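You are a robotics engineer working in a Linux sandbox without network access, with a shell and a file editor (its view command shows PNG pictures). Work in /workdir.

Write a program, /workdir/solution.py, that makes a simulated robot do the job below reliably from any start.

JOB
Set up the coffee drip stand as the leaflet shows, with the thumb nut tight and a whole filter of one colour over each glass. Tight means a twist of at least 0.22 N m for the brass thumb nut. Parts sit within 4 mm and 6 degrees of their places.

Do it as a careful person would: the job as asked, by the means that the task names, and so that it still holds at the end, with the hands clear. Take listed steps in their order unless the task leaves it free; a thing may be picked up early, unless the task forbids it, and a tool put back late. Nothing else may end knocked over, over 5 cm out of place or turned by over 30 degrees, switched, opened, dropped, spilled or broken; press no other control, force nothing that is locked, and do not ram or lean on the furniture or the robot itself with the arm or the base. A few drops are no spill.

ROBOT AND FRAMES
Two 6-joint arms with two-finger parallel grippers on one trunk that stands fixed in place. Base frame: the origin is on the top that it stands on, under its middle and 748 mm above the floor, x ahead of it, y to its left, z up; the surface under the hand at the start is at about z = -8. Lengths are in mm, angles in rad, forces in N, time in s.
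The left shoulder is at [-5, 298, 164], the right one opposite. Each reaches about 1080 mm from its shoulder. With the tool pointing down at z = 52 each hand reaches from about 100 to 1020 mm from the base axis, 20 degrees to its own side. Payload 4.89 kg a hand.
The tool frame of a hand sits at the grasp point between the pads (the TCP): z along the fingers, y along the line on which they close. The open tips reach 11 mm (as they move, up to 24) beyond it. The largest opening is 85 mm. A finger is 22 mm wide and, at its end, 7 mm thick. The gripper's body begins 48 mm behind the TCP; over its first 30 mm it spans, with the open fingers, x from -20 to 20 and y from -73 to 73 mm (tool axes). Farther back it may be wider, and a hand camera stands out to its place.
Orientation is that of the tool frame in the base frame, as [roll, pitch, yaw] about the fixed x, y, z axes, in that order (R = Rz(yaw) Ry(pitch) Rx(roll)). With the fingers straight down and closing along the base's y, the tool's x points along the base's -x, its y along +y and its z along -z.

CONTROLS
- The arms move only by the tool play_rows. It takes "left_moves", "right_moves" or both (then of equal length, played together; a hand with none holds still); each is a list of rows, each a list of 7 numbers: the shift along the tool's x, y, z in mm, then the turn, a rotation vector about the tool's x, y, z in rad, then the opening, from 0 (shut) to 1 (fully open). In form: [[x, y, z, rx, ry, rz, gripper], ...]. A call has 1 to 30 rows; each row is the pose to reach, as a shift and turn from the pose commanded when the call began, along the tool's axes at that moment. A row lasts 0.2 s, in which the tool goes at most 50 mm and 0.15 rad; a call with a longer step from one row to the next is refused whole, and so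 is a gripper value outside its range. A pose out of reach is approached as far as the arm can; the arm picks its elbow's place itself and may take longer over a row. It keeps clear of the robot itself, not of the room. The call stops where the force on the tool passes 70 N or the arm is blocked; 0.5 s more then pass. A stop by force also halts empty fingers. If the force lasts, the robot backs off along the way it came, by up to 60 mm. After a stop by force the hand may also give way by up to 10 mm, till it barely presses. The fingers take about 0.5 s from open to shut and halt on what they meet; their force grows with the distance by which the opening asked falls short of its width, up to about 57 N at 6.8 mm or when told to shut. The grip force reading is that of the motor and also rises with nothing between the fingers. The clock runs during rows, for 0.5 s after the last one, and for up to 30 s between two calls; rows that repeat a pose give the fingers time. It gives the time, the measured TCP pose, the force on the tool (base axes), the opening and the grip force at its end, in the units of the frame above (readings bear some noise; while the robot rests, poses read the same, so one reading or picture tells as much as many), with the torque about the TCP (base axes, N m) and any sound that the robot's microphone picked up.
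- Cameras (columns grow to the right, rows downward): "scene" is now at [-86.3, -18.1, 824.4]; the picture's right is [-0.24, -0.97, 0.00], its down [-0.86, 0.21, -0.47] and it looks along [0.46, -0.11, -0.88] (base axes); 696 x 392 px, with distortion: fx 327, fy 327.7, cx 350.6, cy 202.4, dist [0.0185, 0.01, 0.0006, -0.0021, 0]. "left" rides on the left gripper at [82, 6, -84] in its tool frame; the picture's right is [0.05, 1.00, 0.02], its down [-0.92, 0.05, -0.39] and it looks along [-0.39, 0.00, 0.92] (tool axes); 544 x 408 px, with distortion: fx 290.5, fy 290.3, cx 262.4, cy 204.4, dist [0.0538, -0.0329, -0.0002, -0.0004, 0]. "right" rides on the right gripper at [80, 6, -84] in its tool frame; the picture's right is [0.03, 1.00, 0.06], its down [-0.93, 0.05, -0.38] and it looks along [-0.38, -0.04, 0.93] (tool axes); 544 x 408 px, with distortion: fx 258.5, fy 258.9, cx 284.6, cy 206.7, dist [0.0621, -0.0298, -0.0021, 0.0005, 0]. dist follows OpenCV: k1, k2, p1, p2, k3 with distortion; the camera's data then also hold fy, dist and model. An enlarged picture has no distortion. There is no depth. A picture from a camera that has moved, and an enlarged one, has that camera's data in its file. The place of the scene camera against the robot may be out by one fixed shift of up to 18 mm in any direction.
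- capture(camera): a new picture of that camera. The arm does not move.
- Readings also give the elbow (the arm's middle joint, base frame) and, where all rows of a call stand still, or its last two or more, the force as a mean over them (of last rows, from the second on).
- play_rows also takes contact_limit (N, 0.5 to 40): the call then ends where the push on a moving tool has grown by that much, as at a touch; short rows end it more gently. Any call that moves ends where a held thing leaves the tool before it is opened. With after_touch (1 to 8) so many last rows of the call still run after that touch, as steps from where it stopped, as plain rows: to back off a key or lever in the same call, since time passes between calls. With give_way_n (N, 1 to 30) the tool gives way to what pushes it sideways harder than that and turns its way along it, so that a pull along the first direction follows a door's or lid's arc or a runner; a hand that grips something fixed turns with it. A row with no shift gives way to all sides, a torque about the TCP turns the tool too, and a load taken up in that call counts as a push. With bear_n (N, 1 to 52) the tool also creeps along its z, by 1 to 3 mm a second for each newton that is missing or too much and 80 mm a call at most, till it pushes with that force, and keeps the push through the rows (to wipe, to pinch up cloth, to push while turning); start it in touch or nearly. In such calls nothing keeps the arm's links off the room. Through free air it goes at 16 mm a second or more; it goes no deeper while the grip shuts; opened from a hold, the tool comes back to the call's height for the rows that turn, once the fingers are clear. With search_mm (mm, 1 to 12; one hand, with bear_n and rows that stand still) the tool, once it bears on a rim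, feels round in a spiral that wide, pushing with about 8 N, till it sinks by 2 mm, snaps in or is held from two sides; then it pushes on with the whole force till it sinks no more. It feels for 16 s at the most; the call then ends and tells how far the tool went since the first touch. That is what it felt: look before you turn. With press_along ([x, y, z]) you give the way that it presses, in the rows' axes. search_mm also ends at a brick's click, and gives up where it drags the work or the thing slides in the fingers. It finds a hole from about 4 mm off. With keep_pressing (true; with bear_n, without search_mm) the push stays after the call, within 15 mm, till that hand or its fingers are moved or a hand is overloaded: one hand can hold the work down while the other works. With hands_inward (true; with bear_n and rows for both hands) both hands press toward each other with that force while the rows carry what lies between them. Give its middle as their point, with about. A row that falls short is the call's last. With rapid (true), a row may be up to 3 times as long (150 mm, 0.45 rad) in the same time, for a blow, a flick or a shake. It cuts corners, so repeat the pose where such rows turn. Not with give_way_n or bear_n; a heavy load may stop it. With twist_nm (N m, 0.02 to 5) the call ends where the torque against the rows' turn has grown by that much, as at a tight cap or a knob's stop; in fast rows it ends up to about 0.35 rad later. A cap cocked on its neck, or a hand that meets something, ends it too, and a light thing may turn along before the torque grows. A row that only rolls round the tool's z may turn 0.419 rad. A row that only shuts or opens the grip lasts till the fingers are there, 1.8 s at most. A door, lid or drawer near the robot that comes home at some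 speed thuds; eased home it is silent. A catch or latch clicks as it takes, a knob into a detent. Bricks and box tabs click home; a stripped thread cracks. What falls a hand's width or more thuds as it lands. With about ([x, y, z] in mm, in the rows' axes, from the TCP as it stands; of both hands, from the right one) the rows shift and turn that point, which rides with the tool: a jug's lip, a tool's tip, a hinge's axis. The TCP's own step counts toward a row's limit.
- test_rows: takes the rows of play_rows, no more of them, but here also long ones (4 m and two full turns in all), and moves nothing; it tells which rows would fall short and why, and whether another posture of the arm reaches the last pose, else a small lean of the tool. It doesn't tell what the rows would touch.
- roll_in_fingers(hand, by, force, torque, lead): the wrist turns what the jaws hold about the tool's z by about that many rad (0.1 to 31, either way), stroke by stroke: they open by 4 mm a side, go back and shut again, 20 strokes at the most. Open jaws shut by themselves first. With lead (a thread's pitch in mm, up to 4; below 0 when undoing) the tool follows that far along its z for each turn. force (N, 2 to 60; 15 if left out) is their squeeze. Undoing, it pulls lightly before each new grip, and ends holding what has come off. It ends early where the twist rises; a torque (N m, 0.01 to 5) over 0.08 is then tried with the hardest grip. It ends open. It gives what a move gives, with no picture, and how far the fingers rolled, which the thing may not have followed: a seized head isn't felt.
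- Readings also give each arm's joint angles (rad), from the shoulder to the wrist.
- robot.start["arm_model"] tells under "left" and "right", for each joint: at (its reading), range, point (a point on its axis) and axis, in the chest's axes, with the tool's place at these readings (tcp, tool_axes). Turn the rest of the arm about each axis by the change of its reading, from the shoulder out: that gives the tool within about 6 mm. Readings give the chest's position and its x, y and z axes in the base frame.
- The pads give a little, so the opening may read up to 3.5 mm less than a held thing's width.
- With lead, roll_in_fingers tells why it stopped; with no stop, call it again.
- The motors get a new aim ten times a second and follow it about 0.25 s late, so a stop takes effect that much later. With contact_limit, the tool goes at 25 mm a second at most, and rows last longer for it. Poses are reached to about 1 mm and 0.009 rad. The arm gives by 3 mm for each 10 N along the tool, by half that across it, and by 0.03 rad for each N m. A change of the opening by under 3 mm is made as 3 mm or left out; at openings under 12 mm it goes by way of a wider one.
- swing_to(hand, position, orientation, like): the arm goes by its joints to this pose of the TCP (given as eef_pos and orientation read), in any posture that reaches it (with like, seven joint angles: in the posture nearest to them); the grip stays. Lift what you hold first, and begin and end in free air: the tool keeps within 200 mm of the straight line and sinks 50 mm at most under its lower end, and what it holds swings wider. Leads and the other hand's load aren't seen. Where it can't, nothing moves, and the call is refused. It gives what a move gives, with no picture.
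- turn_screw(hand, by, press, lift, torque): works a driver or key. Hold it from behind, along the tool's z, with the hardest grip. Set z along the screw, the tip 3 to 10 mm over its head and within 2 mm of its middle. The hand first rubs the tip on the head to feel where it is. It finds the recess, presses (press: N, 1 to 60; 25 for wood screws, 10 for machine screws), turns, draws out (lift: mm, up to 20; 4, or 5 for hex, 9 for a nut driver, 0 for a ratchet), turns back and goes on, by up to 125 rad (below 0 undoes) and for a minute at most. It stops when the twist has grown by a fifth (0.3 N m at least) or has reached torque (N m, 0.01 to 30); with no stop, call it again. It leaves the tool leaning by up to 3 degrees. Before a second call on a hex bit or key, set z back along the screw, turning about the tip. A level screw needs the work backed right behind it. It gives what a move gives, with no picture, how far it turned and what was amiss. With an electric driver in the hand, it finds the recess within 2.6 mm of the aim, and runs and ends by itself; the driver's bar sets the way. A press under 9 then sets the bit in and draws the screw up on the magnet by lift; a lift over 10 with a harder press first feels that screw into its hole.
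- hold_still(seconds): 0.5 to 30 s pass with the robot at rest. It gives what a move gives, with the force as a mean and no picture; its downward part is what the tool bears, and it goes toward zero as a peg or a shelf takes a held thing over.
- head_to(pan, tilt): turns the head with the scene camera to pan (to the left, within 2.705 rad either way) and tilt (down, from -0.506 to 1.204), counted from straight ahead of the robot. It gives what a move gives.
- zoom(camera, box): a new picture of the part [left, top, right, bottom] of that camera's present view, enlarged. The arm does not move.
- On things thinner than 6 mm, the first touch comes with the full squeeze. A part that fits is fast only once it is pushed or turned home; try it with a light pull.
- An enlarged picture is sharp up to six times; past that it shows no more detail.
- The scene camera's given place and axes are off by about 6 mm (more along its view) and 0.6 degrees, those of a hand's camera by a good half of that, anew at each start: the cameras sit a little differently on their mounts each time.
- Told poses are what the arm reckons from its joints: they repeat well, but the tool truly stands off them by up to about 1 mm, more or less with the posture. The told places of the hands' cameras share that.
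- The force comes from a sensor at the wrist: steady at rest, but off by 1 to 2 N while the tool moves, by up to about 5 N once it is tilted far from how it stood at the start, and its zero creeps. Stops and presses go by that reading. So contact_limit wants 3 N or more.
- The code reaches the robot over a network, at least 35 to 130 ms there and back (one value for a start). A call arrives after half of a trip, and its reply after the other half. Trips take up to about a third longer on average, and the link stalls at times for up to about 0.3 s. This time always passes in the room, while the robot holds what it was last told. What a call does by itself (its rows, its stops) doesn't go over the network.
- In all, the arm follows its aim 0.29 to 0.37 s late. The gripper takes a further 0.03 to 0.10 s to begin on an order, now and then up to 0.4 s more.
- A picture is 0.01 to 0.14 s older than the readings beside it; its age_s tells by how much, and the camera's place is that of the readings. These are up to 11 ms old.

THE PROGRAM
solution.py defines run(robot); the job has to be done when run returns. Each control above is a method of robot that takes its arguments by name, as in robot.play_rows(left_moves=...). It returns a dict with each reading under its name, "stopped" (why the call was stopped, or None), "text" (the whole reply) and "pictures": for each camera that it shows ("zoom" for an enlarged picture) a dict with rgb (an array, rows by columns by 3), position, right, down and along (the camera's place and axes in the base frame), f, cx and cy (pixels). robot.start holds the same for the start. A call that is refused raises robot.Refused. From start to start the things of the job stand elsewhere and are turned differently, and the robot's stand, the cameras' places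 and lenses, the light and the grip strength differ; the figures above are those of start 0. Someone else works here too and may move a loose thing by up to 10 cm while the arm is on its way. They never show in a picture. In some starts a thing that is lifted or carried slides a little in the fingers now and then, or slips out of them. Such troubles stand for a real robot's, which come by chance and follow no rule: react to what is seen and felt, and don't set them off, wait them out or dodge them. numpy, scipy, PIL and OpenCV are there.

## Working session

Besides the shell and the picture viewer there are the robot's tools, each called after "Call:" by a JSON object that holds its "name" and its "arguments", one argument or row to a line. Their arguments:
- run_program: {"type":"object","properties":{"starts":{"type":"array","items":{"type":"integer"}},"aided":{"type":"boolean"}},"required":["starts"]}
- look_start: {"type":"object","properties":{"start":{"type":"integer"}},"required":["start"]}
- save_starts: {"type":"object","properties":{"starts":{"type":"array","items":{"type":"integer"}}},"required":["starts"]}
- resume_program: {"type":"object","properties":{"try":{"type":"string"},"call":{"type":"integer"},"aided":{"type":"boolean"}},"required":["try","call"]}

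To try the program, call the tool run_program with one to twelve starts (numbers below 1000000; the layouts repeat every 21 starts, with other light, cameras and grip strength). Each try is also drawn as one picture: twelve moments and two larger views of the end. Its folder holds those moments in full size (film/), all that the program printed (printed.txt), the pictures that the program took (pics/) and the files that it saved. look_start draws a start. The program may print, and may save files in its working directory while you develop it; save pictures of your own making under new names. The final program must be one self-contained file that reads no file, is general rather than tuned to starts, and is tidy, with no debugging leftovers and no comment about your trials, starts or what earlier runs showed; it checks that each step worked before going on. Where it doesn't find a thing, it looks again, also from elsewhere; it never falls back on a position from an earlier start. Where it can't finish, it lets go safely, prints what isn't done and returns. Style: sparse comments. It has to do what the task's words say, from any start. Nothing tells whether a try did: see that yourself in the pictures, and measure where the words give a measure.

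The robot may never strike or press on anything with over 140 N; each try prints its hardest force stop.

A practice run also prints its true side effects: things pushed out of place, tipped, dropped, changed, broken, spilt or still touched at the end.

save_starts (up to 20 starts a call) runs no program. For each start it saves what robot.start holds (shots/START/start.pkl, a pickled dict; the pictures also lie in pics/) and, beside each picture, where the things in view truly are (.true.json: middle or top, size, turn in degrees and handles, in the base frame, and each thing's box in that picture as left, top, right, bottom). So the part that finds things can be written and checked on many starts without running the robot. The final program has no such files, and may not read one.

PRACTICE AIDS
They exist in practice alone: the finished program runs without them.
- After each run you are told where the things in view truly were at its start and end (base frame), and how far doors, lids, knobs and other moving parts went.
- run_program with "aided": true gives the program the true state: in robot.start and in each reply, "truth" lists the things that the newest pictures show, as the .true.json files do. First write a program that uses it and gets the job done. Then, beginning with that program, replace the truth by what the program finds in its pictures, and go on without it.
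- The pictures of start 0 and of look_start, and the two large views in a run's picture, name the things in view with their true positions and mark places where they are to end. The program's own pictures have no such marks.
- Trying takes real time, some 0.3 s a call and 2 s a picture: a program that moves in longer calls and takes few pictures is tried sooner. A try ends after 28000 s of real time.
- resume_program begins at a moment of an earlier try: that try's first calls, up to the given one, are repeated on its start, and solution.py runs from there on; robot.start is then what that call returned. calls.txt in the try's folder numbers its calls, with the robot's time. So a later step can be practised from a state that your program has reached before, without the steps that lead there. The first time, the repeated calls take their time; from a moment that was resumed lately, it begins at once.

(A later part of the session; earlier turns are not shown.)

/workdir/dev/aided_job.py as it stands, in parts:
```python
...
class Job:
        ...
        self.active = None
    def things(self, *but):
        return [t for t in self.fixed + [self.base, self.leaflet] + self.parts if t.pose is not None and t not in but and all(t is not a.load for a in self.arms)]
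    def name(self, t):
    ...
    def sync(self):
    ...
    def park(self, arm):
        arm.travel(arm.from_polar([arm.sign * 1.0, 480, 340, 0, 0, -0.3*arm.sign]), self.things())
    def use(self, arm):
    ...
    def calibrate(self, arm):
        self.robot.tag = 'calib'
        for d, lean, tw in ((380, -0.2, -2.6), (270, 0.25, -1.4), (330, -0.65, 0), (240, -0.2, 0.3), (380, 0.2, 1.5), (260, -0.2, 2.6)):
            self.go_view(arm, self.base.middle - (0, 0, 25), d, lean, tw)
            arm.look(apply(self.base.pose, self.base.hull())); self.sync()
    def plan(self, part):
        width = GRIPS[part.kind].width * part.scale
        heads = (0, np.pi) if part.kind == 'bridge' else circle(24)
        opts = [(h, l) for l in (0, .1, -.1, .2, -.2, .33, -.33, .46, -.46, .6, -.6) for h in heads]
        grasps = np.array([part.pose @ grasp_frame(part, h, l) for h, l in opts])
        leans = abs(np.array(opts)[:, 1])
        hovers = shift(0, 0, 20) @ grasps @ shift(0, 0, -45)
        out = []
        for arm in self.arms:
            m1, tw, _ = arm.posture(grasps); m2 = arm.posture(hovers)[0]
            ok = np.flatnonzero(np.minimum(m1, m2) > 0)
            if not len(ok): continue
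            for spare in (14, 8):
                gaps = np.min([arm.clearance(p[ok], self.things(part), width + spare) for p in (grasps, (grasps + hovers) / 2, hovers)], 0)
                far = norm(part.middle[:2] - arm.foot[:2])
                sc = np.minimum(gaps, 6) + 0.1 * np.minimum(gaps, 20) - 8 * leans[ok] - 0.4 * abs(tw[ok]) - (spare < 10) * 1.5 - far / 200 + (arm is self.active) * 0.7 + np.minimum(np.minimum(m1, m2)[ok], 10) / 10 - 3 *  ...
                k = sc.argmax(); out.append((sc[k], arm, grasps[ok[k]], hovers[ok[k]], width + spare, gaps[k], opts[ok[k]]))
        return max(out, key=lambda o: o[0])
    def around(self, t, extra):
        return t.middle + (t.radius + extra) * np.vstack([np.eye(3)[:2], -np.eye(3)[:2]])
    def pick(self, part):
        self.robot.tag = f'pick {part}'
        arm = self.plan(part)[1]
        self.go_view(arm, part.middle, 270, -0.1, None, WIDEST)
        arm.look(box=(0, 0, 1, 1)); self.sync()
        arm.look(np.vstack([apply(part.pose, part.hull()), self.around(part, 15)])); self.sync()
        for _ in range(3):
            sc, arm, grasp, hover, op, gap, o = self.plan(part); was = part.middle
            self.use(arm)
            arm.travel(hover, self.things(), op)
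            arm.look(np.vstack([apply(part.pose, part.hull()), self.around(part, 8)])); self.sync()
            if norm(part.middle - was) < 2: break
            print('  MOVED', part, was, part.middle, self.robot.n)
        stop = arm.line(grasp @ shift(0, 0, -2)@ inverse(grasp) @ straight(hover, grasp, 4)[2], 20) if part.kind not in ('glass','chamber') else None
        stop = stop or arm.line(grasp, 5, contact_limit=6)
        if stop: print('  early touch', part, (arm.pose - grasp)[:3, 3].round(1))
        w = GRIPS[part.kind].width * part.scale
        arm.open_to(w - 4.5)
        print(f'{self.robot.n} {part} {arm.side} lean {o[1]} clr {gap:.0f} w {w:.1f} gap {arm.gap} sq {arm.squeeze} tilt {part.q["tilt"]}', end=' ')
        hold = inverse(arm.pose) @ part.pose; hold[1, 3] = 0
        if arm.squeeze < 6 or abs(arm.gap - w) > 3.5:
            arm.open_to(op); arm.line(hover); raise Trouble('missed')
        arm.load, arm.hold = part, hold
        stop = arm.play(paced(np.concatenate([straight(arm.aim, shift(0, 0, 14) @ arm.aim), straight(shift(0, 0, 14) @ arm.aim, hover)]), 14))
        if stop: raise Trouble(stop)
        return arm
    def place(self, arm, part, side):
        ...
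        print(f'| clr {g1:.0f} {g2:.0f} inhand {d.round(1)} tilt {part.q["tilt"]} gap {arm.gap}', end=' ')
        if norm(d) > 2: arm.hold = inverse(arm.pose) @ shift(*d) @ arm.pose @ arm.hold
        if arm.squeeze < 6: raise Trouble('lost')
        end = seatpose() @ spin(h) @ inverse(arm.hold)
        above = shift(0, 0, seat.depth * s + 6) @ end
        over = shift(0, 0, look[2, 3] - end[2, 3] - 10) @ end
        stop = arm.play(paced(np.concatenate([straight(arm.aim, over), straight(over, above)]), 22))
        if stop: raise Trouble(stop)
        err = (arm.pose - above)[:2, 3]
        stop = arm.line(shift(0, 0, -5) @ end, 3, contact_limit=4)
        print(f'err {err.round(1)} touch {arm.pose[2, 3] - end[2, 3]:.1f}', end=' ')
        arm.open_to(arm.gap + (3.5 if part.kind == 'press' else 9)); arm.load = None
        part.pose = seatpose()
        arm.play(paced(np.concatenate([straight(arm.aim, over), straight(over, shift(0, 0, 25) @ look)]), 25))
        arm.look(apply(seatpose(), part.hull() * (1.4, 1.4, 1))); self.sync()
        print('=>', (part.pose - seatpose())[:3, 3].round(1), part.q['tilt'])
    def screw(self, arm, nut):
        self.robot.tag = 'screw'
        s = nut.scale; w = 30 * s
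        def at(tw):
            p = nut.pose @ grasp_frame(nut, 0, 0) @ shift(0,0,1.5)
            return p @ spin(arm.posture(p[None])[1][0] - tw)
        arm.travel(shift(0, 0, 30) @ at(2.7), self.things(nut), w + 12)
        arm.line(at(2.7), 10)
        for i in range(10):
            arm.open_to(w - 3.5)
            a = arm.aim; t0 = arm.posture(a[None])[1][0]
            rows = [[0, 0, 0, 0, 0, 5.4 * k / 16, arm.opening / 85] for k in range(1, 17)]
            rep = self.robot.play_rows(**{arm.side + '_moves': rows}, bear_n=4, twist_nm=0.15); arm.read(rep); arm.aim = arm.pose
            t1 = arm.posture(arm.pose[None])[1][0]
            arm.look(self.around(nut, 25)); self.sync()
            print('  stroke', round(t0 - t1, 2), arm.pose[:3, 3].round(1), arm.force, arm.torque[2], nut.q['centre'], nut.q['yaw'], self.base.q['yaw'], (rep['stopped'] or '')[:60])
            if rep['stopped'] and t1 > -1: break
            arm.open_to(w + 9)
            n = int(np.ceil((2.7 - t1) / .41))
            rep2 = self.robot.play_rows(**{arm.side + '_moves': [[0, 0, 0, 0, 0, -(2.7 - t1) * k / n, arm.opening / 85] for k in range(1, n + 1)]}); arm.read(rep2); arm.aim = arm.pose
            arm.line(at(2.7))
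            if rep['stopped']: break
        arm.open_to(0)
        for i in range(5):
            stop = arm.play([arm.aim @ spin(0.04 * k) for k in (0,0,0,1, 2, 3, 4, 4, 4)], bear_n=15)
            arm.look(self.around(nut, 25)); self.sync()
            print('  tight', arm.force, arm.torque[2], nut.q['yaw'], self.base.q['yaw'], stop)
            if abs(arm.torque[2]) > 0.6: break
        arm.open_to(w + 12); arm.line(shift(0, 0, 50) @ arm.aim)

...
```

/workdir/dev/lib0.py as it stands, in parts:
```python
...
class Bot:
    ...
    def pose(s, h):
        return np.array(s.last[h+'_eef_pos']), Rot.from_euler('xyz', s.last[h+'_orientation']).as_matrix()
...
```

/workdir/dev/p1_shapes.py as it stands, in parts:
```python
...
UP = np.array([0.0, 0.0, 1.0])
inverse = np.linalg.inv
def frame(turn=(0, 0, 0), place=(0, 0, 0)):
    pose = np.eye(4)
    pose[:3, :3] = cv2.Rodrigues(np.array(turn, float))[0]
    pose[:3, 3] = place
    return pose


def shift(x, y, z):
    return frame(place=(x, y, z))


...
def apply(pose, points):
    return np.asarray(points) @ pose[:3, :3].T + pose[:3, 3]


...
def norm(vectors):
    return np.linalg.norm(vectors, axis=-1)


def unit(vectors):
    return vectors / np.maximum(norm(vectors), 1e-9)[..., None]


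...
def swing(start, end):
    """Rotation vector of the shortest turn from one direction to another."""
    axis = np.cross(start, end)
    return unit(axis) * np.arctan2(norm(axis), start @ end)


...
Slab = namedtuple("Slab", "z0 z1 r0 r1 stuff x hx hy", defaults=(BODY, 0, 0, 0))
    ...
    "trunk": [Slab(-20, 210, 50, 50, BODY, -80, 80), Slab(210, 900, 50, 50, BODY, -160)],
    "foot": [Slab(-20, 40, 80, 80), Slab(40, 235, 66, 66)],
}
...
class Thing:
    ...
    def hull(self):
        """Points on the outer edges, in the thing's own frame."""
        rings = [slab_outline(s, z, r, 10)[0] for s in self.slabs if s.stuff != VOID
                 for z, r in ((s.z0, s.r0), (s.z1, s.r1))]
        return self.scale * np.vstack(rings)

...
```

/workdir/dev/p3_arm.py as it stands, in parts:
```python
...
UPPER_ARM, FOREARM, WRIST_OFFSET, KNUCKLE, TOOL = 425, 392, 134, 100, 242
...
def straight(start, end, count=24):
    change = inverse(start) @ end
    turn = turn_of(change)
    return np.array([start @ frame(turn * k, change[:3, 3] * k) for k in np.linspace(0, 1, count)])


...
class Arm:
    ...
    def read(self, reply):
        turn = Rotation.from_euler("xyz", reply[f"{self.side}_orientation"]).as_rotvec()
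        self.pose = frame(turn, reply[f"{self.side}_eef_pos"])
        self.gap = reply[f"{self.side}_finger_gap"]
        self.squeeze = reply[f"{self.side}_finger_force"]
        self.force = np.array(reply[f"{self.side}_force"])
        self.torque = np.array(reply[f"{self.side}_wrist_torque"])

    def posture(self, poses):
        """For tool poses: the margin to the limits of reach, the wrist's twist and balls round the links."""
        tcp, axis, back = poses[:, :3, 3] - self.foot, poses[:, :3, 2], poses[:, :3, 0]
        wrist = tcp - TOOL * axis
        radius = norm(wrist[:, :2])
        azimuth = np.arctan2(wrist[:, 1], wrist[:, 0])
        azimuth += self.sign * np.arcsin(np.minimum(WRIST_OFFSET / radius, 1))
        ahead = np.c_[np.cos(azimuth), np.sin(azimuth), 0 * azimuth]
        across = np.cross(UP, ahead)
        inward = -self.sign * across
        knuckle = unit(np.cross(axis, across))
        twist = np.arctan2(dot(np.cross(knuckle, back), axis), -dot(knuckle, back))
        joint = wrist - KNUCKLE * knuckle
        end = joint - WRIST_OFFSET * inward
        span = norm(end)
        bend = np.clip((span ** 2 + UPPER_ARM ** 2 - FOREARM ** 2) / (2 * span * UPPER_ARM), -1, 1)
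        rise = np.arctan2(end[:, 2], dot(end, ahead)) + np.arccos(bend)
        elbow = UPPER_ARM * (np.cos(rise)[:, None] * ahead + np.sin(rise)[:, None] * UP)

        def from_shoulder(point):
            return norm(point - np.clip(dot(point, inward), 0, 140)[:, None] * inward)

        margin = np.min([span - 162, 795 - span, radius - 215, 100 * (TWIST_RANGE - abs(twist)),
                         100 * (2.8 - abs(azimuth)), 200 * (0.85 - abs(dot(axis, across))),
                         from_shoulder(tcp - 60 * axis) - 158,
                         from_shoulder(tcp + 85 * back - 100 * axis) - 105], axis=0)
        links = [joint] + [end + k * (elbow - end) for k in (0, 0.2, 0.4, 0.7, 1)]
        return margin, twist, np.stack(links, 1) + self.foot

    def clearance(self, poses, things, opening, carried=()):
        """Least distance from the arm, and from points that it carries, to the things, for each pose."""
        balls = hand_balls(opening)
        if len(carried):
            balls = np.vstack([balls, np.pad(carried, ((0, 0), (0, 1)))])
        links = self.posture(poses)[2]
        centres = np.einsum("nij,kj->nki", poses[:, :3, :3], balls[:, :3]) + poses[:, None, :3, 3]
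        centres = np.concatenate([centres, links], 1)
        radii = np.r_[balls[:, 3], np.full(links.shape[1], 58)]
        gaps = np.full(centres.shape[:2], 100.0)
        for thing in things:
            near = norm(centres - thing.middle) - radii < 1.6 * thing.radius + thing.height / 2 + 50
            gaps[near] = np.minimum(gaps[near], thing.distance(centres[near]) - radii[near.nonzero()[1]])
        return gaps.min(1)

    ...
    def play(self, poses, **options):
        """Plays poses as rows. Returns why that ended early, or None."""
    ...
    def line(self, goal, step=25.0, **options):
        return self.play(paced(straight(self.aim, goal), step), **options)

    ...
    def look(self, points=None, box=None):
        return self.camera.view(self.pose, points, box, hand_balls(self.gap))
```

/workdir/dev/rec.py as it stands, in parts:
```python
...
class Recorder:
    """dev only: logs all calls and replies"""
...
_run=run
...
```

Call:
{"name": "run_program", "arguments": {
  "starts": [7,17,6,12],
  "aided": true
}}

```text
start 7: the program ran to its end; ended at 516 s after 327 calls; force stops 0; side effects: none; picture: runs/011_start7/film.png
truly, at the start (base frame, mm): phin stand base middle [383.0, 234.0, 61.0], turned 8.0 degrees; filter bridge middle [192.0, 179.0, 0.0], turned -85.0 degrees; green phin saucer middle [280.0, -5.0, 15.0], turned 102.0 degrees; green phin chamber middle [123.0, -86.0, 19.0], turned -8.0 degrees; green phin press middle [288.0, -136.0, 12.0], turned 97.0 degrees; green phin lid middle [211.0, -181.0, 12.0], turned -152.0 degrees; tasting glass middle [275.0, 655.0, 35.0], turned -26.0 degrees; red phin saucer middle [233.0, 429.0, 7.0], turned -81.0 degrees; red phin chamber middle [204.0, 587.0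, 23.0], turned 22.0 degrees; red phin press middle [263.0, 566.0, 11.0], turned -3.0 degrees; tasting glass middle [158.0, -266.0, 35.0], turned -29.0 degrees; brass thumb nut middle [299.0, 459.0, 6.0], turned -125.0 degrees; drip stand leaflet middle [643.0, 191.0, 127.0], turned -87.0 degrees
truly, at the end (base frame, mm): phin stand base middle [383.0, 234.0, 61.0], turned 8.0 degrees; filter bridge middle [383.0, 233.0, 111.0], turned 8.0 degrees; green phin saucer middle [459.0, 245.0, 119.0], turned 142.0 degrees; green phin chamber middle [459.0, 245.0, 143.0], turned -20.0 degrees; green phin lid middle [459.0, 244.0, 176.0], turned -127.0 degrees; tasting glass middle [458.0, 244.0, 48.0], turned -109.0 degrees; red phin saucer middle [307.0, 223.0, 119.0], turned -142.0 degrees; red phin chamber middle [307.0, 223.0, 143.0], turned -83.0 degrees; red phin press middle [307.0, 223.0, 146.0], turned -82.0 degrees; red phin lid middle [307.0, 223.0, 176.0], turned -8.0 degrees; tasting glass middle [158.0, -266.0, 35.0], turned -29.0 degrees; brass thumb nut middle [383.0, 234.0, 124.0], turned -145.0 degrees; yellow t-shirt middle [579.0, 678.0, 41.0], its own corners (two of the hem, then the upper outer ends) [[651.0, 629.0, -4.0], [625.0, 690.0, -4.0], [560.0, 789.0, -5.0], [658.0, 710.0, -5.0]], the middle of its top edge [584.0, 733.0, 66.0], 12% lying open
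27.6 err [-0.4  0.1] touch 3.4 => [0.  0.  0.6] 0
  stroke 5.41 [383.4 234.6 152.6] [2.9 0.4 2.3] 0.01 [383.0, 234.0, 132.0] -135.0 8.0 
  stroke 5.41 [382.2 234.1 150.7] [-0.8  0.7  2.8] 0.03 [383.0, 234.0, 131.0] -96.0 8.0 
  stroke 5.4 [383.6 234.3 150. ] [-0.7  0.6  5.3] 0.01 [383.0, 234.0, 130.0] -51.0 8.0 
  stroke 5.39 [383.  234.1 149.4] [2.4 0.1 4.1] 0.01 [383.0, 234.0, 128.0] -6.0 8.0 
  stroke 5.4 [383.2 234.1 146.9] [-0.8  0.   3.3] 0.01 [383.0, 234.0, 127.0] 44.0 8.0 
  stroke 5.4 [383.4 234.2 146.4] [-0.2  0.4  2.7] 0.02 [383.0, 234.0, 126.0] 93.0 8.0 
  stroke 5.39 [382.4 233.9 145.1] [0.  1.1 3.3] 0.03 [383.0, 234.0, 125.0] 143.0 8.0 
  stroke 4.88 [383.1 234.  143.6] [ 0.8 -0.5  0. ] 0.06 [383.0, 234.0, 124.0] -110.0 8.0 stopped in row 16 (left hand): the torque grew by the amount
  tight [-3.8  1.4 16.2] 0.02 -110.0 8.0 None
  tight [-4.   1.6 16. ] 0.05 -119.0 8.0 None
  tight [-1.9  1.  10.7] 0.17 -128.0 8.0 None
  tight [-6.4  1.5 17.9] 0.45 -137.0 8.0 None
  tight [-3.4  0.7 14.4] 0.65 -145.0 8.0 None
189 green saucer left lean 0 clr 100 w 57.7 gap 57.6 sq 27.8 tilt 0 | clr 4 39 inhand [ 0.8 -0.7 -0.4] tilt 1 gap 57.6 err [-0.  -0.1] touch 0.7 => [ 0.9 -0.7 -0.1] 0
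205 red saucer left lean -0.46 clr 29 w 57.7 gap 53.2 sq 0.1 tilt 0 
  TROUBLE 207 red saucer missed
  now [278.0, 478.0, 7.0] 0
218 red saucer left lean -0.2 clr 23 w 57.7 gap 58.4 sq 34.5 tilt 0 | clr 5 24 inhand [ 0.3 -0.6  0.1] tilt 0 gap 58.4 err [0.4 0. ] touch 0.3 => [ 0.1 -0.3 -0.1] 0
234 green chamber right lean 0 clr 29 w 50.2 gap 49.6 sq 26.7 tilt 0 | clr 17 40 inhand [-0.5  0.2  0.4] tilt 0 gap 49.6 err [ 1.8 -1. ] touch -0.1 => [ 0.9 -0.7  0.3] 0
250 red chamber left lean -0.1 clr 16 w 50.2 gap 49.6 sq 26.6 tilt 0 | clr 20 40 inhand [-0.  -0.4 -0.2] tilt 0 gap 49.6 err [-0.2  0.3] touch 0.2 => [ 0.1 -0.3  0.3] 0
267 green press right lean 0 clr 51 w 12.8 gap 12.8 sq 24.2 tilt 0 | clr 25 40 inhand [-0.2 -0.5 -0.2] tilt 0 gap 12.8 err [-0.9  0.4] touch 0.5 => [-1.1  1.3  0.5] 0
284 red press left lean -0.1 clr 33 w 12.8 gap 12.4 sq 23.6 tilt 0 | clr 24 40 inhand [-0.3 -0.7 -1. ] tilt 0 gap 12.4 err [0.8 0. ] touch 0.6 => [ 0.1 -0.3  0.5] 0
301 green lid right lean 0 clr 36 w 13.8 gap 13.2 sq 26.1 tilt 0 | clr 10 40 inhand [-0.1 -0.3  0.5] tilt 0 gap 13.2 err [ 0.1 -0.7] touch -0.1 => [-0.1 -0.7  0.8] 0
318 red lid left lean -0.33 clr 20 w 13.8 gap 13.6 sq 24.9 tilt 0 | clr 9 40 inhand [-0.4 -0.6  0.6] tilt 0 gap 13.6 err [0.8 0.5] touch 0.1 => [ 0.1 -0.3  0.8] 0

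start 17: the program crashed; ended at 66 s after 49 calls; force stops 0; side effects: none; picture: runs/011_start17/film.png
truly, at the start (base frame, mm): phin stand base middle [402.0, 171.0, 62.0], turned -137.0 degrees; filter bridge middle [202.0, 173.0, 5.0], turned -87.0 degrees; green phin saucer middle [219.0, 403.0, 11.0], turned -162.0 degrees; green phin chamber middle [215.0, 612.0, 26.0], turned 63.0 degrees; green phin press middle [310.0, 358.0, 16.0], turned -2.0 degrees; green phin lid middle [-1.0, -116.0, 12.0], turned 76.0 degrees; tasting glass middle [317.0, 534.0, 38.0], turned -84.0 degrees; red phin saucer middle [269.0, -47.0, 12.0], turned 176.0 degrees; red phin chamber middle [194.0, -277.0, 26.0], turned 24.0 degrees; red phin press middle [250.0, -325.0, 16.0], turned -158.0 degrees; red phin lid middle [212.0, 495.0, 16.0], turned -137.0 degrees; tasting glass middle [294.0, -267.0, 38.0], turned -120.0 degrees; brass thumb nut middle [253.0, 656.0, 10.0], turned 168.0 degrees; drip stand leaflet middle [645.0, 146.0, 132.0], turned -87.0 degrees; navy parts tray middle [239.0, -188.0, 5.0], turned -92.0 degrees; teal shorts middle [615.0, -289.0, 33.0], its own corners (two of the hem, then the upper outer ends) [[570.0, -280.0, 1.0], [581.0, -410.0, 1.0], [686.0, -406.0, 5.0], [708.0, -258.0, 1.0]], the middle of its top edge [637.0, -365.0, 1.0], 18% lying open
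truly, at the end (base frame, mm): phin stand base middle [402.0, 171.0, 62.0], turned -137.0 degrees; filter bridge middle [202.0, 173.0, 5.0], turned -87.0 degrees; green phin saucer middle [219.0, 403.0, 11.0], turned -162.0 degrees; green phin chamber middle [215.0, 612.0, 26.0], turned 63.0 degrees; green phin press middle [310.0, 358.0, 16.0], turned -2.0 degrees; green phin lid middle [-1.0, -116.0, 12.0], turned 76.0 degrees; tasting glass middle [317.0, 534.0, 38.0], turned -84.0 degrees; red phin saucer middle [269.0, -47.0, 12.0], turned 176.0 degrees; red phin lid middle [212.0, 495.0, 16.0], turned -137.0 degrees; brass thumb nut middle [253.0, 656.0, 10.0], turned 168.0 degrees; drip stand leaflet middle [645.0, 146.0, 132.0], turned -87.0 degrees; slate parts tray middle [264.0, 508.0, 5.0], turned -91.0 degrees; yellow t-shirt middle [601.0, 645.0, 45.0], its own corners (two of the hem, then the upper outer ends) [[671.0, 594.0, 0.0], [647.0, 656.0, 0.0], [586.0, 757.0, 0.0], [681.0, 675.0, 0.0]], the middle of its top edge [608.0, 700.0, 71.0], 12% lying open
[]
Traceback (most recent call last):
  File "solution.py", line 671, in run
    _run(Recorder(robot))
    ~~~~^^^^^^^^^^^^^^^^^
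  File "solution.py", line 627, in run
    for arm in j.arms: j.calibrate(arm)
                       ~~~~~~~~~~~^^^^^
  File "solution.py", line 508, in calibrate
    self.go_view(arm, self.base.middle - (0, 0, 25), d, lean, tw)
    ~~~~~~~~~~~~^^^^^^^^^^^^^^^^^^^^^^^^^^^^^^^^^^^^^^^^^^^^^^^^^
  File "solution.py", line 504, in go_view
    arm.travel(poses[cost.argmin()], self.things(), opening)
    ~~~~~~~~~~^^^^^^^^^^^^^^^^^^^^^^^^^^^^^^^^^^^^^^^^^^^^^^
  File "solution.py", line 431, in travel
    raise Trouble(f"the {self.side} arm stopped on its way: {stop}")
<run_path>.Trouble: the right arm stopped on its way: out of reach

start 6: the program ran to its end; ended at 482 s after 301 calls; force stops 0; side effects: none; picture: runs/011_start6/film.png
truly, at the start (base frame, mm): phin stand base middle [433.0, -146.0, 59.0], turned 167.0 degrees; filter bridge middle [185.0, -295.0, 0.0], turned -80.0 degrees; red phin saucer middle [259.0, -4.0, 8.0], turned -146.0 degrees; red phin chamber middle [286.0, 156.0, 22.0], turned 180.0 degrees; red phin press middle [287.0, 78.0, 11.0], turned 80.0 degrees; red phin lid middle [194.0, 113.0, 12.0], turned 89.0 degrees; tasting glass middle [187.0, 232.0, 34.0], turned 6.0 degrees; green phin saucer middle [365.0, -428.0, 7.0], turned -102.0 degrees; green phin chamber middle [330.0, -580.0, 22.0], turned 64.0 degrees; green phin press middle [295.0, -413.0, 11.0], turned 65.0 degrees; green phin lid middle [242.0, -509.0, 8.0], turned -166.0 degrees; tasting glass middle [426.0, -636.0, 34.0], turned 153.0 degrees; brass thumb nut middle [248.0, 229.0, 6.0], turned 73.0 degrees; yellow t-shirt middle [555.0, 337.0, 41.0], its own corners (two of the hem, then the upper outer ends) [[633.0, 299.0, -4.0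], [599.0, 355.0, -5.0], [521.0, 445.0, -5.0], [629.0, 380.0, -5.0]], the middle of its top edge [552.0, 393.0, 66.0], 12% lying open; navy parts tray middle [360.0, -528.0, 1.0], turned -80.0 degrees; drip stand leaflet middle [680.0, -128.0, 127.0], turned -79.0 degrees
truly, at the end (base frame, mm): phin stand base middle [433.0, -146.0, 59.0], turned 167.0 degrees; filter bridge middle [185.0, -295.0, 0.0], turned -80.0 degrees; red phin saucer middle [506.0, -162.0, 90.0], turned -179.0 degrees; red phin chamber middle [504.0, -163.0, 113.0], turned 166.0 degrees; red phin lid middle [504.0, -163.0, 145.0], turned 96.0 degrees; tasting glass middle [361.0, -128.0, 47.0], turned -112.0 degrees; green phin saucer middle [358.0, -130.0, 90.0], turned -45.0 degrees; green phin chamber middle [363.0, -128.0, 113.0], turned 158.0 degrees; green phin lid middle [365.0, -127.0, 149.0], turned -72.0 degrees; tasting glass middle [505.0, -162.0, 47.0], turned -146.0 degrees; brass thumb nut middle [433.0, -146.0, 121.0], turned -176.0 degrees
  TROUBLE 101 wooden bridge the left arm stopped on its way: out of reach
  now [185.0, -295.0, 0.0] 0
112 brass nut left lean 0 clr 17 w 28.7 gap 28.8 sq 28.9 tilt 0 | clr 16 52 inhand [-0.1  0.4 -0.3] tilt 0 gap 28.8 err [0.2 0. ] touch -1.5 => [ 0.   0.  -1.4] 0
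  stroke 5.41 [ 432.9 -146.3  146.5] [-0.3  0.7  3.9] 0.02 [433.0, -146.0, 126.0] 97.0 167.0 
  stroke 5.41 [ 432.5 -146.   145.3] [-3.1  1.1  3.7] 0.02 [433.0, -146.0, 125.0] 147.0 167.0 
  stroke 5.41 [ 433.2 -146.1  144.9] [-0.7 -3.3  5. ] 0.01 [433.0, -146.0, 124.0] -163.0 167.0 
  stroke 5.41 [ 433.4 -146.4  143.7] [-1.3  0.4  4.8] 0.01 [433.0, -146.0, 123.0] -112.0 167.0 
  stroke 5.4 [ 432.5 -145.9  142.9] [-2.7 -2.7  3. ] 0.02 [433.0, -146.0, 122.0] -62.0 167.0 
  stroke 5.41 [ 433.  -146.2  141.8] [-0.8  0.   4.1] 0.01 [433.0, -146.0, 121.0] -11.0 167.0 
  stroke 2.99 [ 433.1 -146.4  140.8] [ 0.4 -1.5  1. ] -0.05 [433.0, -146.0, 121.0] -158.0 167.0 stopped in row 11 (left hand): the torque grew by the amount
  tight [-2.1 -1.4 15.3] 0.09 -167.0 167.0 None
  tight [-2.4 -0.1 15.1] 0.11 -176.0 167.0 None
  tight [-3.5 -2.5 15. ] 1.67 -177.0 167.0 None
179 green saucer right lean 0 clr 42 w 56.1 gap 56.0 sq 29.8 tilt 0 | clr 24 28 inhand [-0.3 -0.3  0.6] tilt 0 gap 56.0 err [-0.8  0.1] touch -6.0 => [ -2.2  -0.8 -25.5] 10
195 red saucer right lean 0 clr 46 w 56.1 gap 56.0 sq 29.7 tilt 3 | clr 30 56 inhand [-0.8 -0.   0.8] tilt 2 gap 56.0 err [-0.1 -0.1] touch -5.8 => [ -0.8   0.8 -25.5] 0
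210 green chamber right lean 0 clr 71 w 48.8 gap 48.4 sq 24.8 tilt 0 | clr 37 38 inhand [-0.2  0.4  0.3] tilt 0 gap 48.4 err [0.1 0.2] touch -6.1 => [  2.8   2.2 -25.5] 10
226 red chamber left lean 0 clr 36 w 48.8 gap 48.4 sq 24.3 tilt 0 | clr 43 66 inhand [-0.7  0.6  0.2] tilt 0 gap 48.4 err [ 0.1 -0.4] touch -5.8 => [ -0.8  -0.2 -25.5] 1
243 green press right lean -0.1 clr 21 w 12.5 gap 12.5 sq 25.2 tilt 0 | clr 47 66 inhand [-0.2 -0.2  0.3] tilt 0 gap 12.5 err [-0.   0.2] touch 9.8 => [  3.8   3.2 -26.1] 10
259 red press right lean 0 clr 49 w 12.5 gap 12.0 sq 35.6 tilt 0 | clr 48 66 inhand [ 0.1 -0.5  0.7] tilt 0 gap 12.0 err [0.  0.3] touch -4.3 => [ -0.8   0.8 -25.1] 1
275 green lid right lean -0.2 clr 16 w 13.4 gap 13.2 sq 28.0 tilt 0 | clr 35 66 inhand [-0.5 -0.1  0. ] tilt 0 gap 13.2 err [0.3 0.1] touch -5.2 => [  4.8   2.2 -21.1] 22
292 red lid left lean 0 clr 83 w 13.4 gap 13.2 sq 25.9 tilt 0 | clr 35 66 inhand [ 0.3 -0.2  0.4] tilt 0 gap 13.2 err [-3.3 -0.8] touch -4.6 => [ -1.8  -0.2 -25.1] 2

start 12: the program ran to its end; ended at 457 s after 301 calls; force stops 0; side effects: none; picture: runs/011_start12/film.png
truly, at the start (base frame, mm): phin stand base middle [404.0, 136.0, 55.0], turned 152.0 degrees; filter bridge middle [214.0, 124.0, -3.0], turned -101.0 degrees; green phin saucer middle [223.0, -72.0, 3.0], turned -154.0 degrees; green phin chamber middle [66.0, -146.0, 15.0], turned 168.0 degrees; green phin press middle [334.0, -178.0, 8.0], turned 30.0 degrees; green phin lid middle [105.0, -230.0, 4.0], turned 172.0 degrees; tasting glass middle [287.0, 546.0, 30.0], turned -61.0 degrees; red phin saucer middle [319.0, 335.0, 4.0], turned 96.0 degrees; red phin chamber middle [337.0, -269.0, 19.0], turned -121.0 degrees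; red phin press middle [314.0, 445.0, 8.0], turned 65.0 degrees; red phin lid middle [232.0, 337.0, 8.0], turned 111.0 degrees; tasting glass middle [212.0, 501.0, 30.0], turned -93.0 degrees; brass thumb nut middle [223.0, 611.0, 3.0], turned -172.0 degrees; drip stand leaflet middle [649.0, 166.0, 124.0], turned -85.0 degrees; yellow t-shirt middle [571.0, 641.0, 37.0], its own corners (two of the hem, then the upper outer ends) [[645.0, 596.0, -8.0], [617.0, 655.0, -8.0], [549.0, 752.0, -8.0], [649.0, 677.0, -8.0]], the middle of its top edge [574.0, 697.0, 63.0], 12% lying open; navy parts tray middle [286.0, -178.0, -3.0], turned -76.0 degrees
truly, at the end (base frame, mm): phin stand base middle [404.0, 136.0, 55.0], turned 152.0 degrees; filter bridge middle [404.0, 136.0, 102.0], turned -28.0 degrees; green phin saucer middle [340.0, 171.0, 111.0], turned -119.0 degrees; green phin chamber middle [341.0, 171.0, 134.0], turned 166.0 degrees; green phin press middle [340.0, 170.0, 137.0], turned 60.0 degrees; green phin lid middle [105.0, -230.0, 4.0], turned 172.0 degrees; tasting glass middle [339.0, 170.0, 43.0], turned 1.0 degrees; red phin saucer middle [468.0, 102.0, 111.0], turned 62.0 degrees; red phin chamber middle [489.0, -114.0, 15.0], turned 116.0 degrees; red phin press middle [493.0, -375.0, 4.0], turned 10.0 degrees; red phin lid middle [470.0, 102.0, 127.0], turned 75.0 degrees; tasting glass middle [469.0, 101.0, 43.0], turned -165.0 degrees; brass thumb nut middle [404.0, 136.0, 116.0], turned 148.0 degrees; yellow t-shirt middle [571.0, 641.0, 37.0], its own corners (two of the hem, then the upper outer ends) [[645.0, 596.0, -8.0], [617.0, 655.0, -8.0], [549.0, 752.0, -8.0], [649.0, 677.0, -8.0]], the middle of its top edge [574.0, 697.0,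 63.0], 12% lying open
 nut left lean -0.1 clr 25 w 28.3 gap 26.8 sq 20.0 tilt 0 | clr 16 52 inhand [-1.8  1.2  0.2] tilt 0 gap 26.8 err [-0.5 -0.1] touch 3.0 => [0.  0.  0.7] 0
  stroke 5.4 [404.3 136.7 143.6] [-0.1  4.   2.8] 0.02 [404.0, 136.0, 123.0] 135.0 152.0 
  stroke 5.4 [405.3 136.5 142.3] [2.  3.7 4.3] 0.03 [404.0, 136.0, 122.0] -174.0 152.0 
  stroke 5.4 [404.5 136.7 141.4] [-1.   4.   5.4] 0.04 [405.0, 136.0, 121.0] -124.0 152.0 
  stroke 5.4 [404.9 137.  140.5] [-0.5  3.4  2.4] 0.03 [405.0, 136.0, 120.0] -72.0 152.0 
  stroke 5.41 [405.4 136.8 139.3] [-0.3  3.1  2.7] 0.02 [405.0, 136.0, 119.0] -21.0 152.0 
  stroke 5.4 [405.  136.4 139.1] [-0.5  2.9  2.8] 0.02 [405.0, 136.0, 118.0] 27.0 152.0 
  stroke 5.39 [404.5 136.6 137.6] [-3.4  0.8  2.8] 0.03 [404.0, 136.0, 117.0] 77.0 152.0 
  stroke 4.67 [403.9 136.5 136.4] [ 0.3 -1.   0. ] -0.15 [404.0, 136.0, 116.0] 165.0 152.0 stopped in row 16 (left hand): the torque grew by the amount
  tight [-1.8  2.3 15.8] 0.44 157.0 152.0 None
  tight [-1.2  2.1 16.7] 0.64 149.0 152.0 None
184 green saucer left lean 0 clr 73 w 55.2 gap 55.6 sq 32.4 tilt 0 | clr 4 24 inhand [-0.1 -0.3 -0.1] tilt 0 gap 55.6 err [-0.5  0. ] touch 0.0 => [-0.1 -0.5  0.4] 0
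200 red saucer left lean 0 clr 20 w 55.2 gap 55.6 sq 32.4 tilt 2 | clr 5 40 inhand [-0.6 -0.5  0.3] tilt 2 gap 55.6 err [-0.2  0.3] touch -0.1 => [-0.9  0.5  0.4] 0
216 green chamber right lean 0 clr 29 w 48.1 gap 47.6 sq 23.1 tilt 0 | clr 21 40 inhand [-0.5  0.2  0.3] tilt 0 gap 47.6 err [ 2.5 -0. ] touch 0.5 => [1.9 0.5 0.8] 0
231 red chamber right lean 0 clr 43 w 48.1 gap 47.6 sq 28.3 tilt 0 | clr 19 40 inhand [ 0.1  0.4 -0.3] tilt 0 gap 47.6 err [ 0.6 -0.1] touch 0.5 => [0.1 0.5 0.8] 0
247 green press right lean 0 clr 100 w 12.2 gap 12.0 sq 23.9 tilt 0 | clr 22 40 inhand [-0.8  0.2 -0.1] tilt 0 gap 12.0 err [-0.3  0.1] touch 32.8 => [ 0.9 -0.5  0.2] 0
264 red press left lean -0.1 clr 38 w 12.2 gap 12.0 sq 24.9 tilt 0 | clr 23 40 inhand [-0.5 -0.4 -0. ] tilt 0 gap 12.0 err [-1.8 -0.2] touch 0.0 => [ 44.1 -23.5  98.2] 0

  TROUBLE 273 green lid the left arm stopped on its way: out of reach
  now [105.0, -230.0, 4.0] 0

  TROUBLE 277 green lid the left arm stopped on its way: out of reach
  now [105.0, -230.0, 4.0] 0

  TROUBLE 281 green lid the left arm stopped on its way: out of reach
  now [105.0, -230.0, 4.0] 0
292 red lid left lean -0.33 clr 39 w 13.2 gap 13.2 sq 28.1 tilt 0 | clr 46 77 inhand [-0.8  0.1  0.8] tilt 0 gap 13.2 err [-0.1  0.1] touch -4.6 => [  1.1   0.5 -37.3] 0
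```

```bash
ls /workdir/runs; df -h /workdir | tail -1; du -sh /workdir/runs/*
```

```text
002_start1
004_start0
005_start0
006_start0
007_start0
008_start0
009_start0
010_start0
011_start12
011_start17
011_start6
011_start7
/dev/vda        252G  1.8G   80G   3% /
980K	/workdir/runs/002_start1
5.6M	/workdir/runs/004_start0
37M	/workdir/runs/005_start0
23M	/workdir/runs/006_start0
51M	/workdir/runs/007_start0
5.5M	/workdir/runs/008_start0
14M	/workdir/runs/009_start0
30M	/workdir/runs/010_start0
38M	/workdir/runs/011_start12
14M	/workdir/runs/011_start17
34M	/workdir/runs/011_start6
37M	/workdir/runs/011_start7
```

```bash
cd /workdir/runs; head -12 011_start7/printed.txt | cut -c1-190; head -5 011_start12/printed.txt | cut -c1-190; grep -h "out of reach" 011_*/log.txt | sed 's/gap.*as the arm can//; s/row [0-9, ]* (/(/' | cut -c1-260; grep -E "^(20[1-6]) " 011_start7/log.txt | cut -c1-200;  grep -E "^(25[1-5]|26[7-9]|27[0-1]|16[5-9]) " 011_start12/log.txt | cut -c1-230
```

```text
[]
66 clear glass left lean 0 clr 48 w 56.1 gap 55.6 sq 24.0 tilt 0 | clr 28 56 inhand [-0.3 -0.3  0.4] tilt 0 gap 55.6 err [0.4 0.1] touch -0.4 => [-0.1 -0.7 -0.2] 0

  TROUBLE 75 clear glass the left arm stopped on its way: out of reach
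  now [158.0, -266.0, 35.0] 0

  TROUBLE 79 clear glass the left arm stopped on its way: out of reach
  now [158.0, -266.0, 35.0] 0

  TROUBLE 83 clear glass the left arm stopped on its way: out of reach
  now [158.0, -266.0, 35.0] 0
94 wooden bridge left lean 0 clr 20 w 44.3 gap 43.2 sq 19.9 tilt 0 | clr 13 54 inhand [ 0.5 -0.4  0.1] tilt 0 gap 43.2 err [0.1 0.1] touch -0.1 => [1.  0.  0.8] 0
[]
64 clear glass left lean 0 clr 31 w 53.7 gap 54.0 sq 27.8 tilt 0 | clr 16 72 inhand [ 0.2 -0.2  0.6] tilt 0 gap 54.0 err [-0.4  0.7] touch -0.5 => [ 0.9 -0.5  0.3] 0
79 clear glass left lean -0.33 clr 39 w 53.7 gap 52.8 sq 18.6 tilt 0 | clr 21 72 inhand [-0.3 -0.4  0.5] tilt 0 gap 52.8 err [0.8 0.4] touch -0.4 => [0.1 0.5 0.3] 0
95 wooden bridge left lean 0 clr 30 w 42.4 gap 41.6 sq 22.4 tilt 0 | clr 12 55 inhand [ 0.5  0.2 -0.5] tilt 0 gap 41.6 err [-0.5 -0.4] touch 11.8 => [ 1.   0.  -0.1] 0
111 brass nut left lean -0.1 clr 25 w 28.3 gap 26.8 sq 20.0 tilt 0 | clr 16 52 inhand [-1.8  1.2  0.2] tilt 0 gap 26.8 err [-0.5 -0.1] touch 3.0 => [0.  0.  0.7] 0
273 t=423.7 real=497 play_rows play<travel<go_view<pick [pick green lid] {'left_moves': 16} [254.1, -210.5, 300.7] ': '(row 10: the arm would meet the other arm; short by 16.0 mm and 0.017 rad)', 'heard': 'thud'}
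277 t=426.2 real=500 play_rows play<travel<go_view<pick [pick green lid] {'left_moves': 7} [249.3, -212.9, 353.0] ': '(row 1: the arm would meet the other arm; short by 10.0 mm and 0.017 rad)'}
281 t=428.7 real=502 play_rows play<travel<go_view<pick [pick green lid] {'left_moves': 7} [245.3, -214.4, 405.5] ': '(row 1: the arm would meet the other arm; short by 14.0 mm and 0.017 rad)'}
283 t=429.8 real=504 play_rows play<line [pick green lid] {'left_moves': 4} [245.2, -214.3, 418.2] ': '(row 2: the arm would meet the other arm; short by 18.0 mm and 0.0 rad)'}
49 t=66.2 real=61 play_rows play<travel<go_view<calibrate [calib] {'right_moves': 22} [344.3, 227.9, 215.9] ': '(row 11: the arm would meet the other arm; short by 2.0 mm and 0.052 rad)'}
93 t=155.6 real=145 play_rows play<travel<go_view<pick [pick wooden bridge] {'left_moves': 3} [169.8, -239.0, 176.2] ': '(row 1: the arm would meet the other arm; short by 27.0 mm and 0.017 rad)'}
95 t=157.0 real=146 play_rows play<line [pick wooden bridge] {'left_moves': 4} [169.9, -238.4, 203.3] ': '(row 3: the arm would meet the other arm; short by 22.0 mm and 0.0 rad)'}
97 t=158.0 real=147 play_rows play<travel<go_view<pick [pick wooden bridge] {'left_moves': 4} [169.9, -238.4, 203.3] ': '(row 1: the arm would meet the other arm; short by 17.0 mm and 0.0 rad)'}
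99 t=158.9 real=150 play_rows play<line [pick wooden bridge] {'left_moves': 4} [169.9, -238.4, 203.3] ': '(row 1: the arm would meet the other arm; short by 10.0 mm and 0.0 rad)'}
101 t=160.0 real=151 play_rows play<travel<go_view<pick [pick wooden bridge] {'left_moves': 4} [169.9, -238.4, 203.3] ': '(row 1: the arm would meet the other arm; short by 17.0 mm and 0.0 rad)'}
103 t=161.0 real=152 play_rows play<line [pick wooden bridge] {'left_moves': 4} [169.9, -238.4, 203.3] ': '(row 1: the arm would meet the other arm; short by 10.0 mm and 0.0 rad)'}
75 t=114.9 real=104 play_rows play<travel<go_view<pick [pick clear glass] {'left_moves': 16} [264.8, -244.0, 214.4] ': '(row 14: the arm would meet the other arm; short by 48.0 mm and 0.07 rad)'}
77 t=115.9 real=106 play_rows play<line [pick clear glass] {'left_moves': 4} [265.2, -243.8, 214.5] ': '(row 1: the arm would meet the other arm; short by 10.0 mm and 0.0 rad)'}
79 t=117.0 real=107 play_rows play<travel<go_view<pick [pick clear glass] {'left_moves': 4} [265.2, -243.8, 214.5] ': '(row 1: the arm would meet the other arm; short by 19.0 mm and 0.035 rad)'}
81 t=118.0 real=108 play_rows play<line [pick clear glass] {'left_moves': 4} [265.2, -243.8, 214.5] ': '(row 1: the arm would meet the other arm; short by 10.0 mm and 0.0 rad)'}
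83 t=119.1 real=110 play_rows play<travel<go_view<pick [pick clear glass] {'left_moves': 4} [265.2, -243.8, 214.5] ': '(row 1: the arm would meet the other arm; short by 19.0 mm and 0.035 rad)'}
85 t=120.1 real=111 play_rows play<line [pick clear glass] {'left_moves': 4} [265.2, -243.8, 214.5] ': '(row 1: the arm would meet the other arm; short by 10.0 mm and 0.0 rad)'}
201 t=304.5 real=366 play_rows play<travel<pick [pick red saucer] {'left_moves': 7} [255.3, 432.5, 89.1] gap 72.4 sq 0.0 F[0.4, -0.3, 0.7] T[0.06, 0.02, 0.0] 
202 t=304.5 real=367 zoom view<look<pick [pick red saucer] {'camera': 'left', 'box': [204, 112, 356, 264]} 
203 t=306.1 real=368 play_rows play<line<pick [pick red saucer] {'left_moves': 4} [243.4, 430.0, 51.3] gap 72.4 sq 0.1 F[0.8, -0.3, 0.9] T[0.08, 0.07, 0.0] 
204 t=308.4 real=370 play_rows play<line<pick [pick red saucer] {'left_moves': 6, 'contact_limit': 6} [236.3, 429.0, 28.8] gap 72.4 sq 0.1 F[0.5, -0.7, 1.0] T[0.11, 0.02, -0.04] 
205 t=309.5 real=371 play_rows play<open_to<pick [pick red saucer] {'left_moves': 1} [236.3, 429.0, 28.8] gap 53.2 sq 0.1 F[0.6, -0.6, 0.9] T[0.09, 0.04, -0.02] 
206 t=310.6 real=372 play_rows play<open_to<pick [pick red saucer] {'left_moves': 1} [236.3, 429.0, 28.7] gap 72.4 sq 0.1 F[0.6, -0.7, 0.7] T[0.09, 0.06, -0.03] 
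165 t=261.1 real=305 play_rows screw [screw] {'left_moves': 16, 'bear_n': 4, 'twist_nm': 0.15} [403.9, 136.5, 136.4] gap 27.2 sq 23.1 F[0.3, -1.0, 0.0] T[0.0, 0.02, -0.15] {'stopped': 'stopped in row 16 (left hand): the torque gre
166 t=261.1 real=306 zoom view<look<screw [screw] {'camera': 'left', 'box': [209, 193, 361, 319]} 
167 t=262.1 real=307 play_rows play<open_to<screw [screw] {'left_moves': 1} [404.1, 137.6, 136.7] gap 37.6 sq 0.1 F[0.3, 0.1, 0.4] T[-0.03, 0.03, 0.01] 
168 t=265.1 real=309 play_rows screw [screw] {'left_moves': 12} [405.0, 137.6, 136.3] gap 37.6 sq 0.1 F[-0.2, 0.5, -0.1] T[-0.04, -0.03, 0.0] 
169 t=266.1 real=309 play_rows play<line<screw [screw] {'left_moves': 2} [403.9, 135.3, 136.5] gap 37.6 sq 0.1 F[0.3, -0.4, -0.3] T[0.08, 0.05, 0.0] 
251 t=386.4 real=446 play_rows play<place [place green press] {'right_moves': 5} [339.4, 171.2, 204.6] gap 12.0 sq 28.7 F[0.6, -0.9, 0.1] T[0.16, 0.09, 0.04] 
252 t=388.0 real=448 play_rows play<line<place [place green press] {'right_moves': 16, 'contact_limit': 4} [339.1, 171.3, 199.0] gap 12.0 sq 29.3 F[1.2, -0.4, 0.9] T[0.09, 0.16, 0.01] {'stopped': "stopped in row 5 (right hand): th
253 t=389.0 real=450 play_rows play<open_to<place [place green press] {'right_moves': 1} [339.0, 171.3, 199.0] gap 16.0 sq 0.0 F[1.1, -0.3, 1.1] T[0.04, 0.17, 0.01] 
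254 t=390.7 real=451 play_rows play<place [place green press] {'right_moves': 5} [373.9, 207.6, 264.4] gap 16.0 sq 0.1 F[0.4, -0.6, 0.4] T[0.1, 0.07, 0.0] 
255 t=390.7 real=451 zoom view<look<place [place green press] {'camera': 'right', 'box': [239, 79, 344, 185]} 
267 t=412.4 real=471 zoom view<look<place [place red press] {'camera': 'left', 'box': [234, 85, 340, 286]} 
268 t=414.1 real=473 play_rows play<place [place red press] {'left_moves': 5} [468.0, 100.7, 206.3] gap 12.0 sq 24.9 F[-0.1, 0.1, 0.5] T[0.02, -0.01, 0.01] 
269 t=417.8 real=478 play_rows play<line<place [place red press] {'left_moves': 16, 'contact_limit': 4} [468.0, 101.0, 167.3] gap 12.0 sq 25.2 F[-0.2, 0.1, 1.4] T[-0.01, -0.05, 0.01] {'stopped': "stopped in row 16 (left hand): the
270 t=418.9 real=480 play_rows play<open_to<place [place red press] {'left_moves': 1} [468.0, 101.0, 167.1] gap 15.2 sq 0.1 F[-0.4, 0.1, -0.1] T[0.0, -0.04, 0.02] 
271 t=420.7 real=483 play_rows play<place [place red press] {'left_moves': 6} [513.9, 77.8, 265.5] gap 15.2 sq 0.1 F[-0.2, 0.4, 0.2] T[-0.02, -0.03, 0.0] 
```

```bash
cd /workdir/dev
python3 - <<'E'
s=open('p1_shapes.py').read()
s=s.replace('''    "foot": [''','''    "link": [Slab(-65, 490, 88, 88)],\n    "foot": [''')
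open('p1_shapes.py','w').write(s)
s=open('p3_arm.py').read()
s=s.replace('''        links = [joint] + [end + k * (elbow - end) for k in (0, 0.2, 0.4, 0.7, 1)]
        return margin, twist, np.stack(links, 1) + self.foot
''','''        links = [joint] + [end + k * (elbow - end) for k in (0, 0.2, 0.4, 0.7, 1)]
        links += [elbow + WRIST_OFFSET * inward, WRIST_OFFSET * inward]
        return margin, twist, np.stack(links, 1) + self.foot

    def limbs(self):
        """The upper arm and the forearm, as things for the other arm to keep off."""
        links = self.posture(self.pose[None])[2][0]
        return [Thing("link", pose=frame(swing(UP, unit(links[b] - links[a])), links[a]))
                for a, b in ((7, 6), (5, 1))]
''').replace("links = self.posture(poses)[2]\n","links = self.posture(poses)[2][:, :-1]\n")
open('p3_arm.py','w').write(s)
s=open('aided_job.py').read()
s=s.replace("def things(self, *but):\n        return [t","def things(self, arm, *but):\n        return self.arms[1 - self.arms.index(arm)].limbs() + [t").replace("self.things()","self.things(arm)").replace("self.things(part)","self.things(arm, part)").replace("self.things(nut)","self.things(arm, nut)")
s=s.replace("arm.sign * 1.0, 480","arm.sign * 1.25, 520").replace("far / 200","far / 120")
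s=s.replace("""        stop = arm.line(grasp @ shift(0, 0, -2)@ inverse(grasp) @ straight(hover, grasp, 4)[2], 20) if part.kind not in ('glass','chamber') else None
        stop = stop or arm.line(grasp, 5, contact_limit=6)
""","""        stop = arm.line(grasp, 5, contact_limit=6)
        arm.look(np.vstack([apply(part.pose, part.hull()), self.around(part, 8)])); self.sync()
        if norm(part.middle - was) > 2: print('  MOVED late', part, was, part.middle, self.robot.n)
""")
s=s.replace("""        err = (arm.pose - above)[:2, 3]
        stop = arm.line(shift(0, 0, -5) @ end""","""        e0 = (arm.pose - above)[:2, 3]; arm.play([above]); err = np.r_[e0, (arm.pose - above)[:2, 3]]
        stop = arm.line(shift(0, 0, 8.5 if part.kind == 'press' else -5) @ end""")
s=s.replace("""            arm.look(self.around(nut, 25)); self.sync()
            print('  stroke'""","            print('  stroke'").replace("> 0.6: break","> 0.4: break")
s=s.replace("    for arm in j.arms: j.calibrate(arm)","""    for arm in j.arms:
        try: j.calibrate(arm)
        except Trouble as e: print('TROUBLE',e)""")
open('aided_job.py','w').write(s)
s=open('rec.py').read()
s=s.replace("    _run(Recorder(robot))","""    import contextlib, traceback
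    with open('out.txt','w',buffering=1) as f, contextlib.redirect_stdout(f):
        try: _run(Recorder(robot))
        except Exception: traceback.print_exc(file=f); print('CRASH',file=_sys.stderr)""")
open('rec.py','w').write(s)
E
cat p1_shapes.py p2_vision.py p3_arm.py aided_job.py rec.py > ../solution.py; for s in 4 6 12 15 17; do python3 fake.py $s; echo == $s $(cat /tmp/f/out.txt | awk '/lean/{ if ($6!=0 || $8<6 || $19<6) printf "%s %s %s l%s c%s/%s; ", $2,$3,substr($4,1,1),$6,$8,$19; next} {print}' | cut -c1-400); done; grep -ho "'heard[^}]*" ../runs/011*/log.txt | sort | uniq -c
```

```text
417.6000000000002
== 4 [] red saucer l l-0.1 c20/21; green chamber r l0.1 c10/46;
445.00000000000017
== 6 [] clear glass l l-0.1 c36/20; wooden bridge r l-0.6 c34/12; green press r l-0.1 c21/56; green lid r l-0.2 c16/72;
424.2000000000001
== 12 [] clear glass l l-0.33 c39/21; brass nut l l-0.1 c25/15; red press l l-0.1 c37/60; green lid r l-0.33 c25/73; red lid l l-0.33 c38/76;
434.4000000000002
== 15 [] clear glass r l-0.33 c10/36; clear glass r l-0.1 c33/23; brass nut l l-0.2 c13/17; red saucer l l-0.2 c26/40; green lid r l0.1 c18/81;
448.20000000000016
== 17 [] green saucer l l-0.46 c27/20; green chamber l l-0.1 c32/39; red chamber r l-0.2 c23/46; red press r l-0.1 c10/55; red lid l l-0.33 c21/69;
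      1 'heard': 'thud'
```

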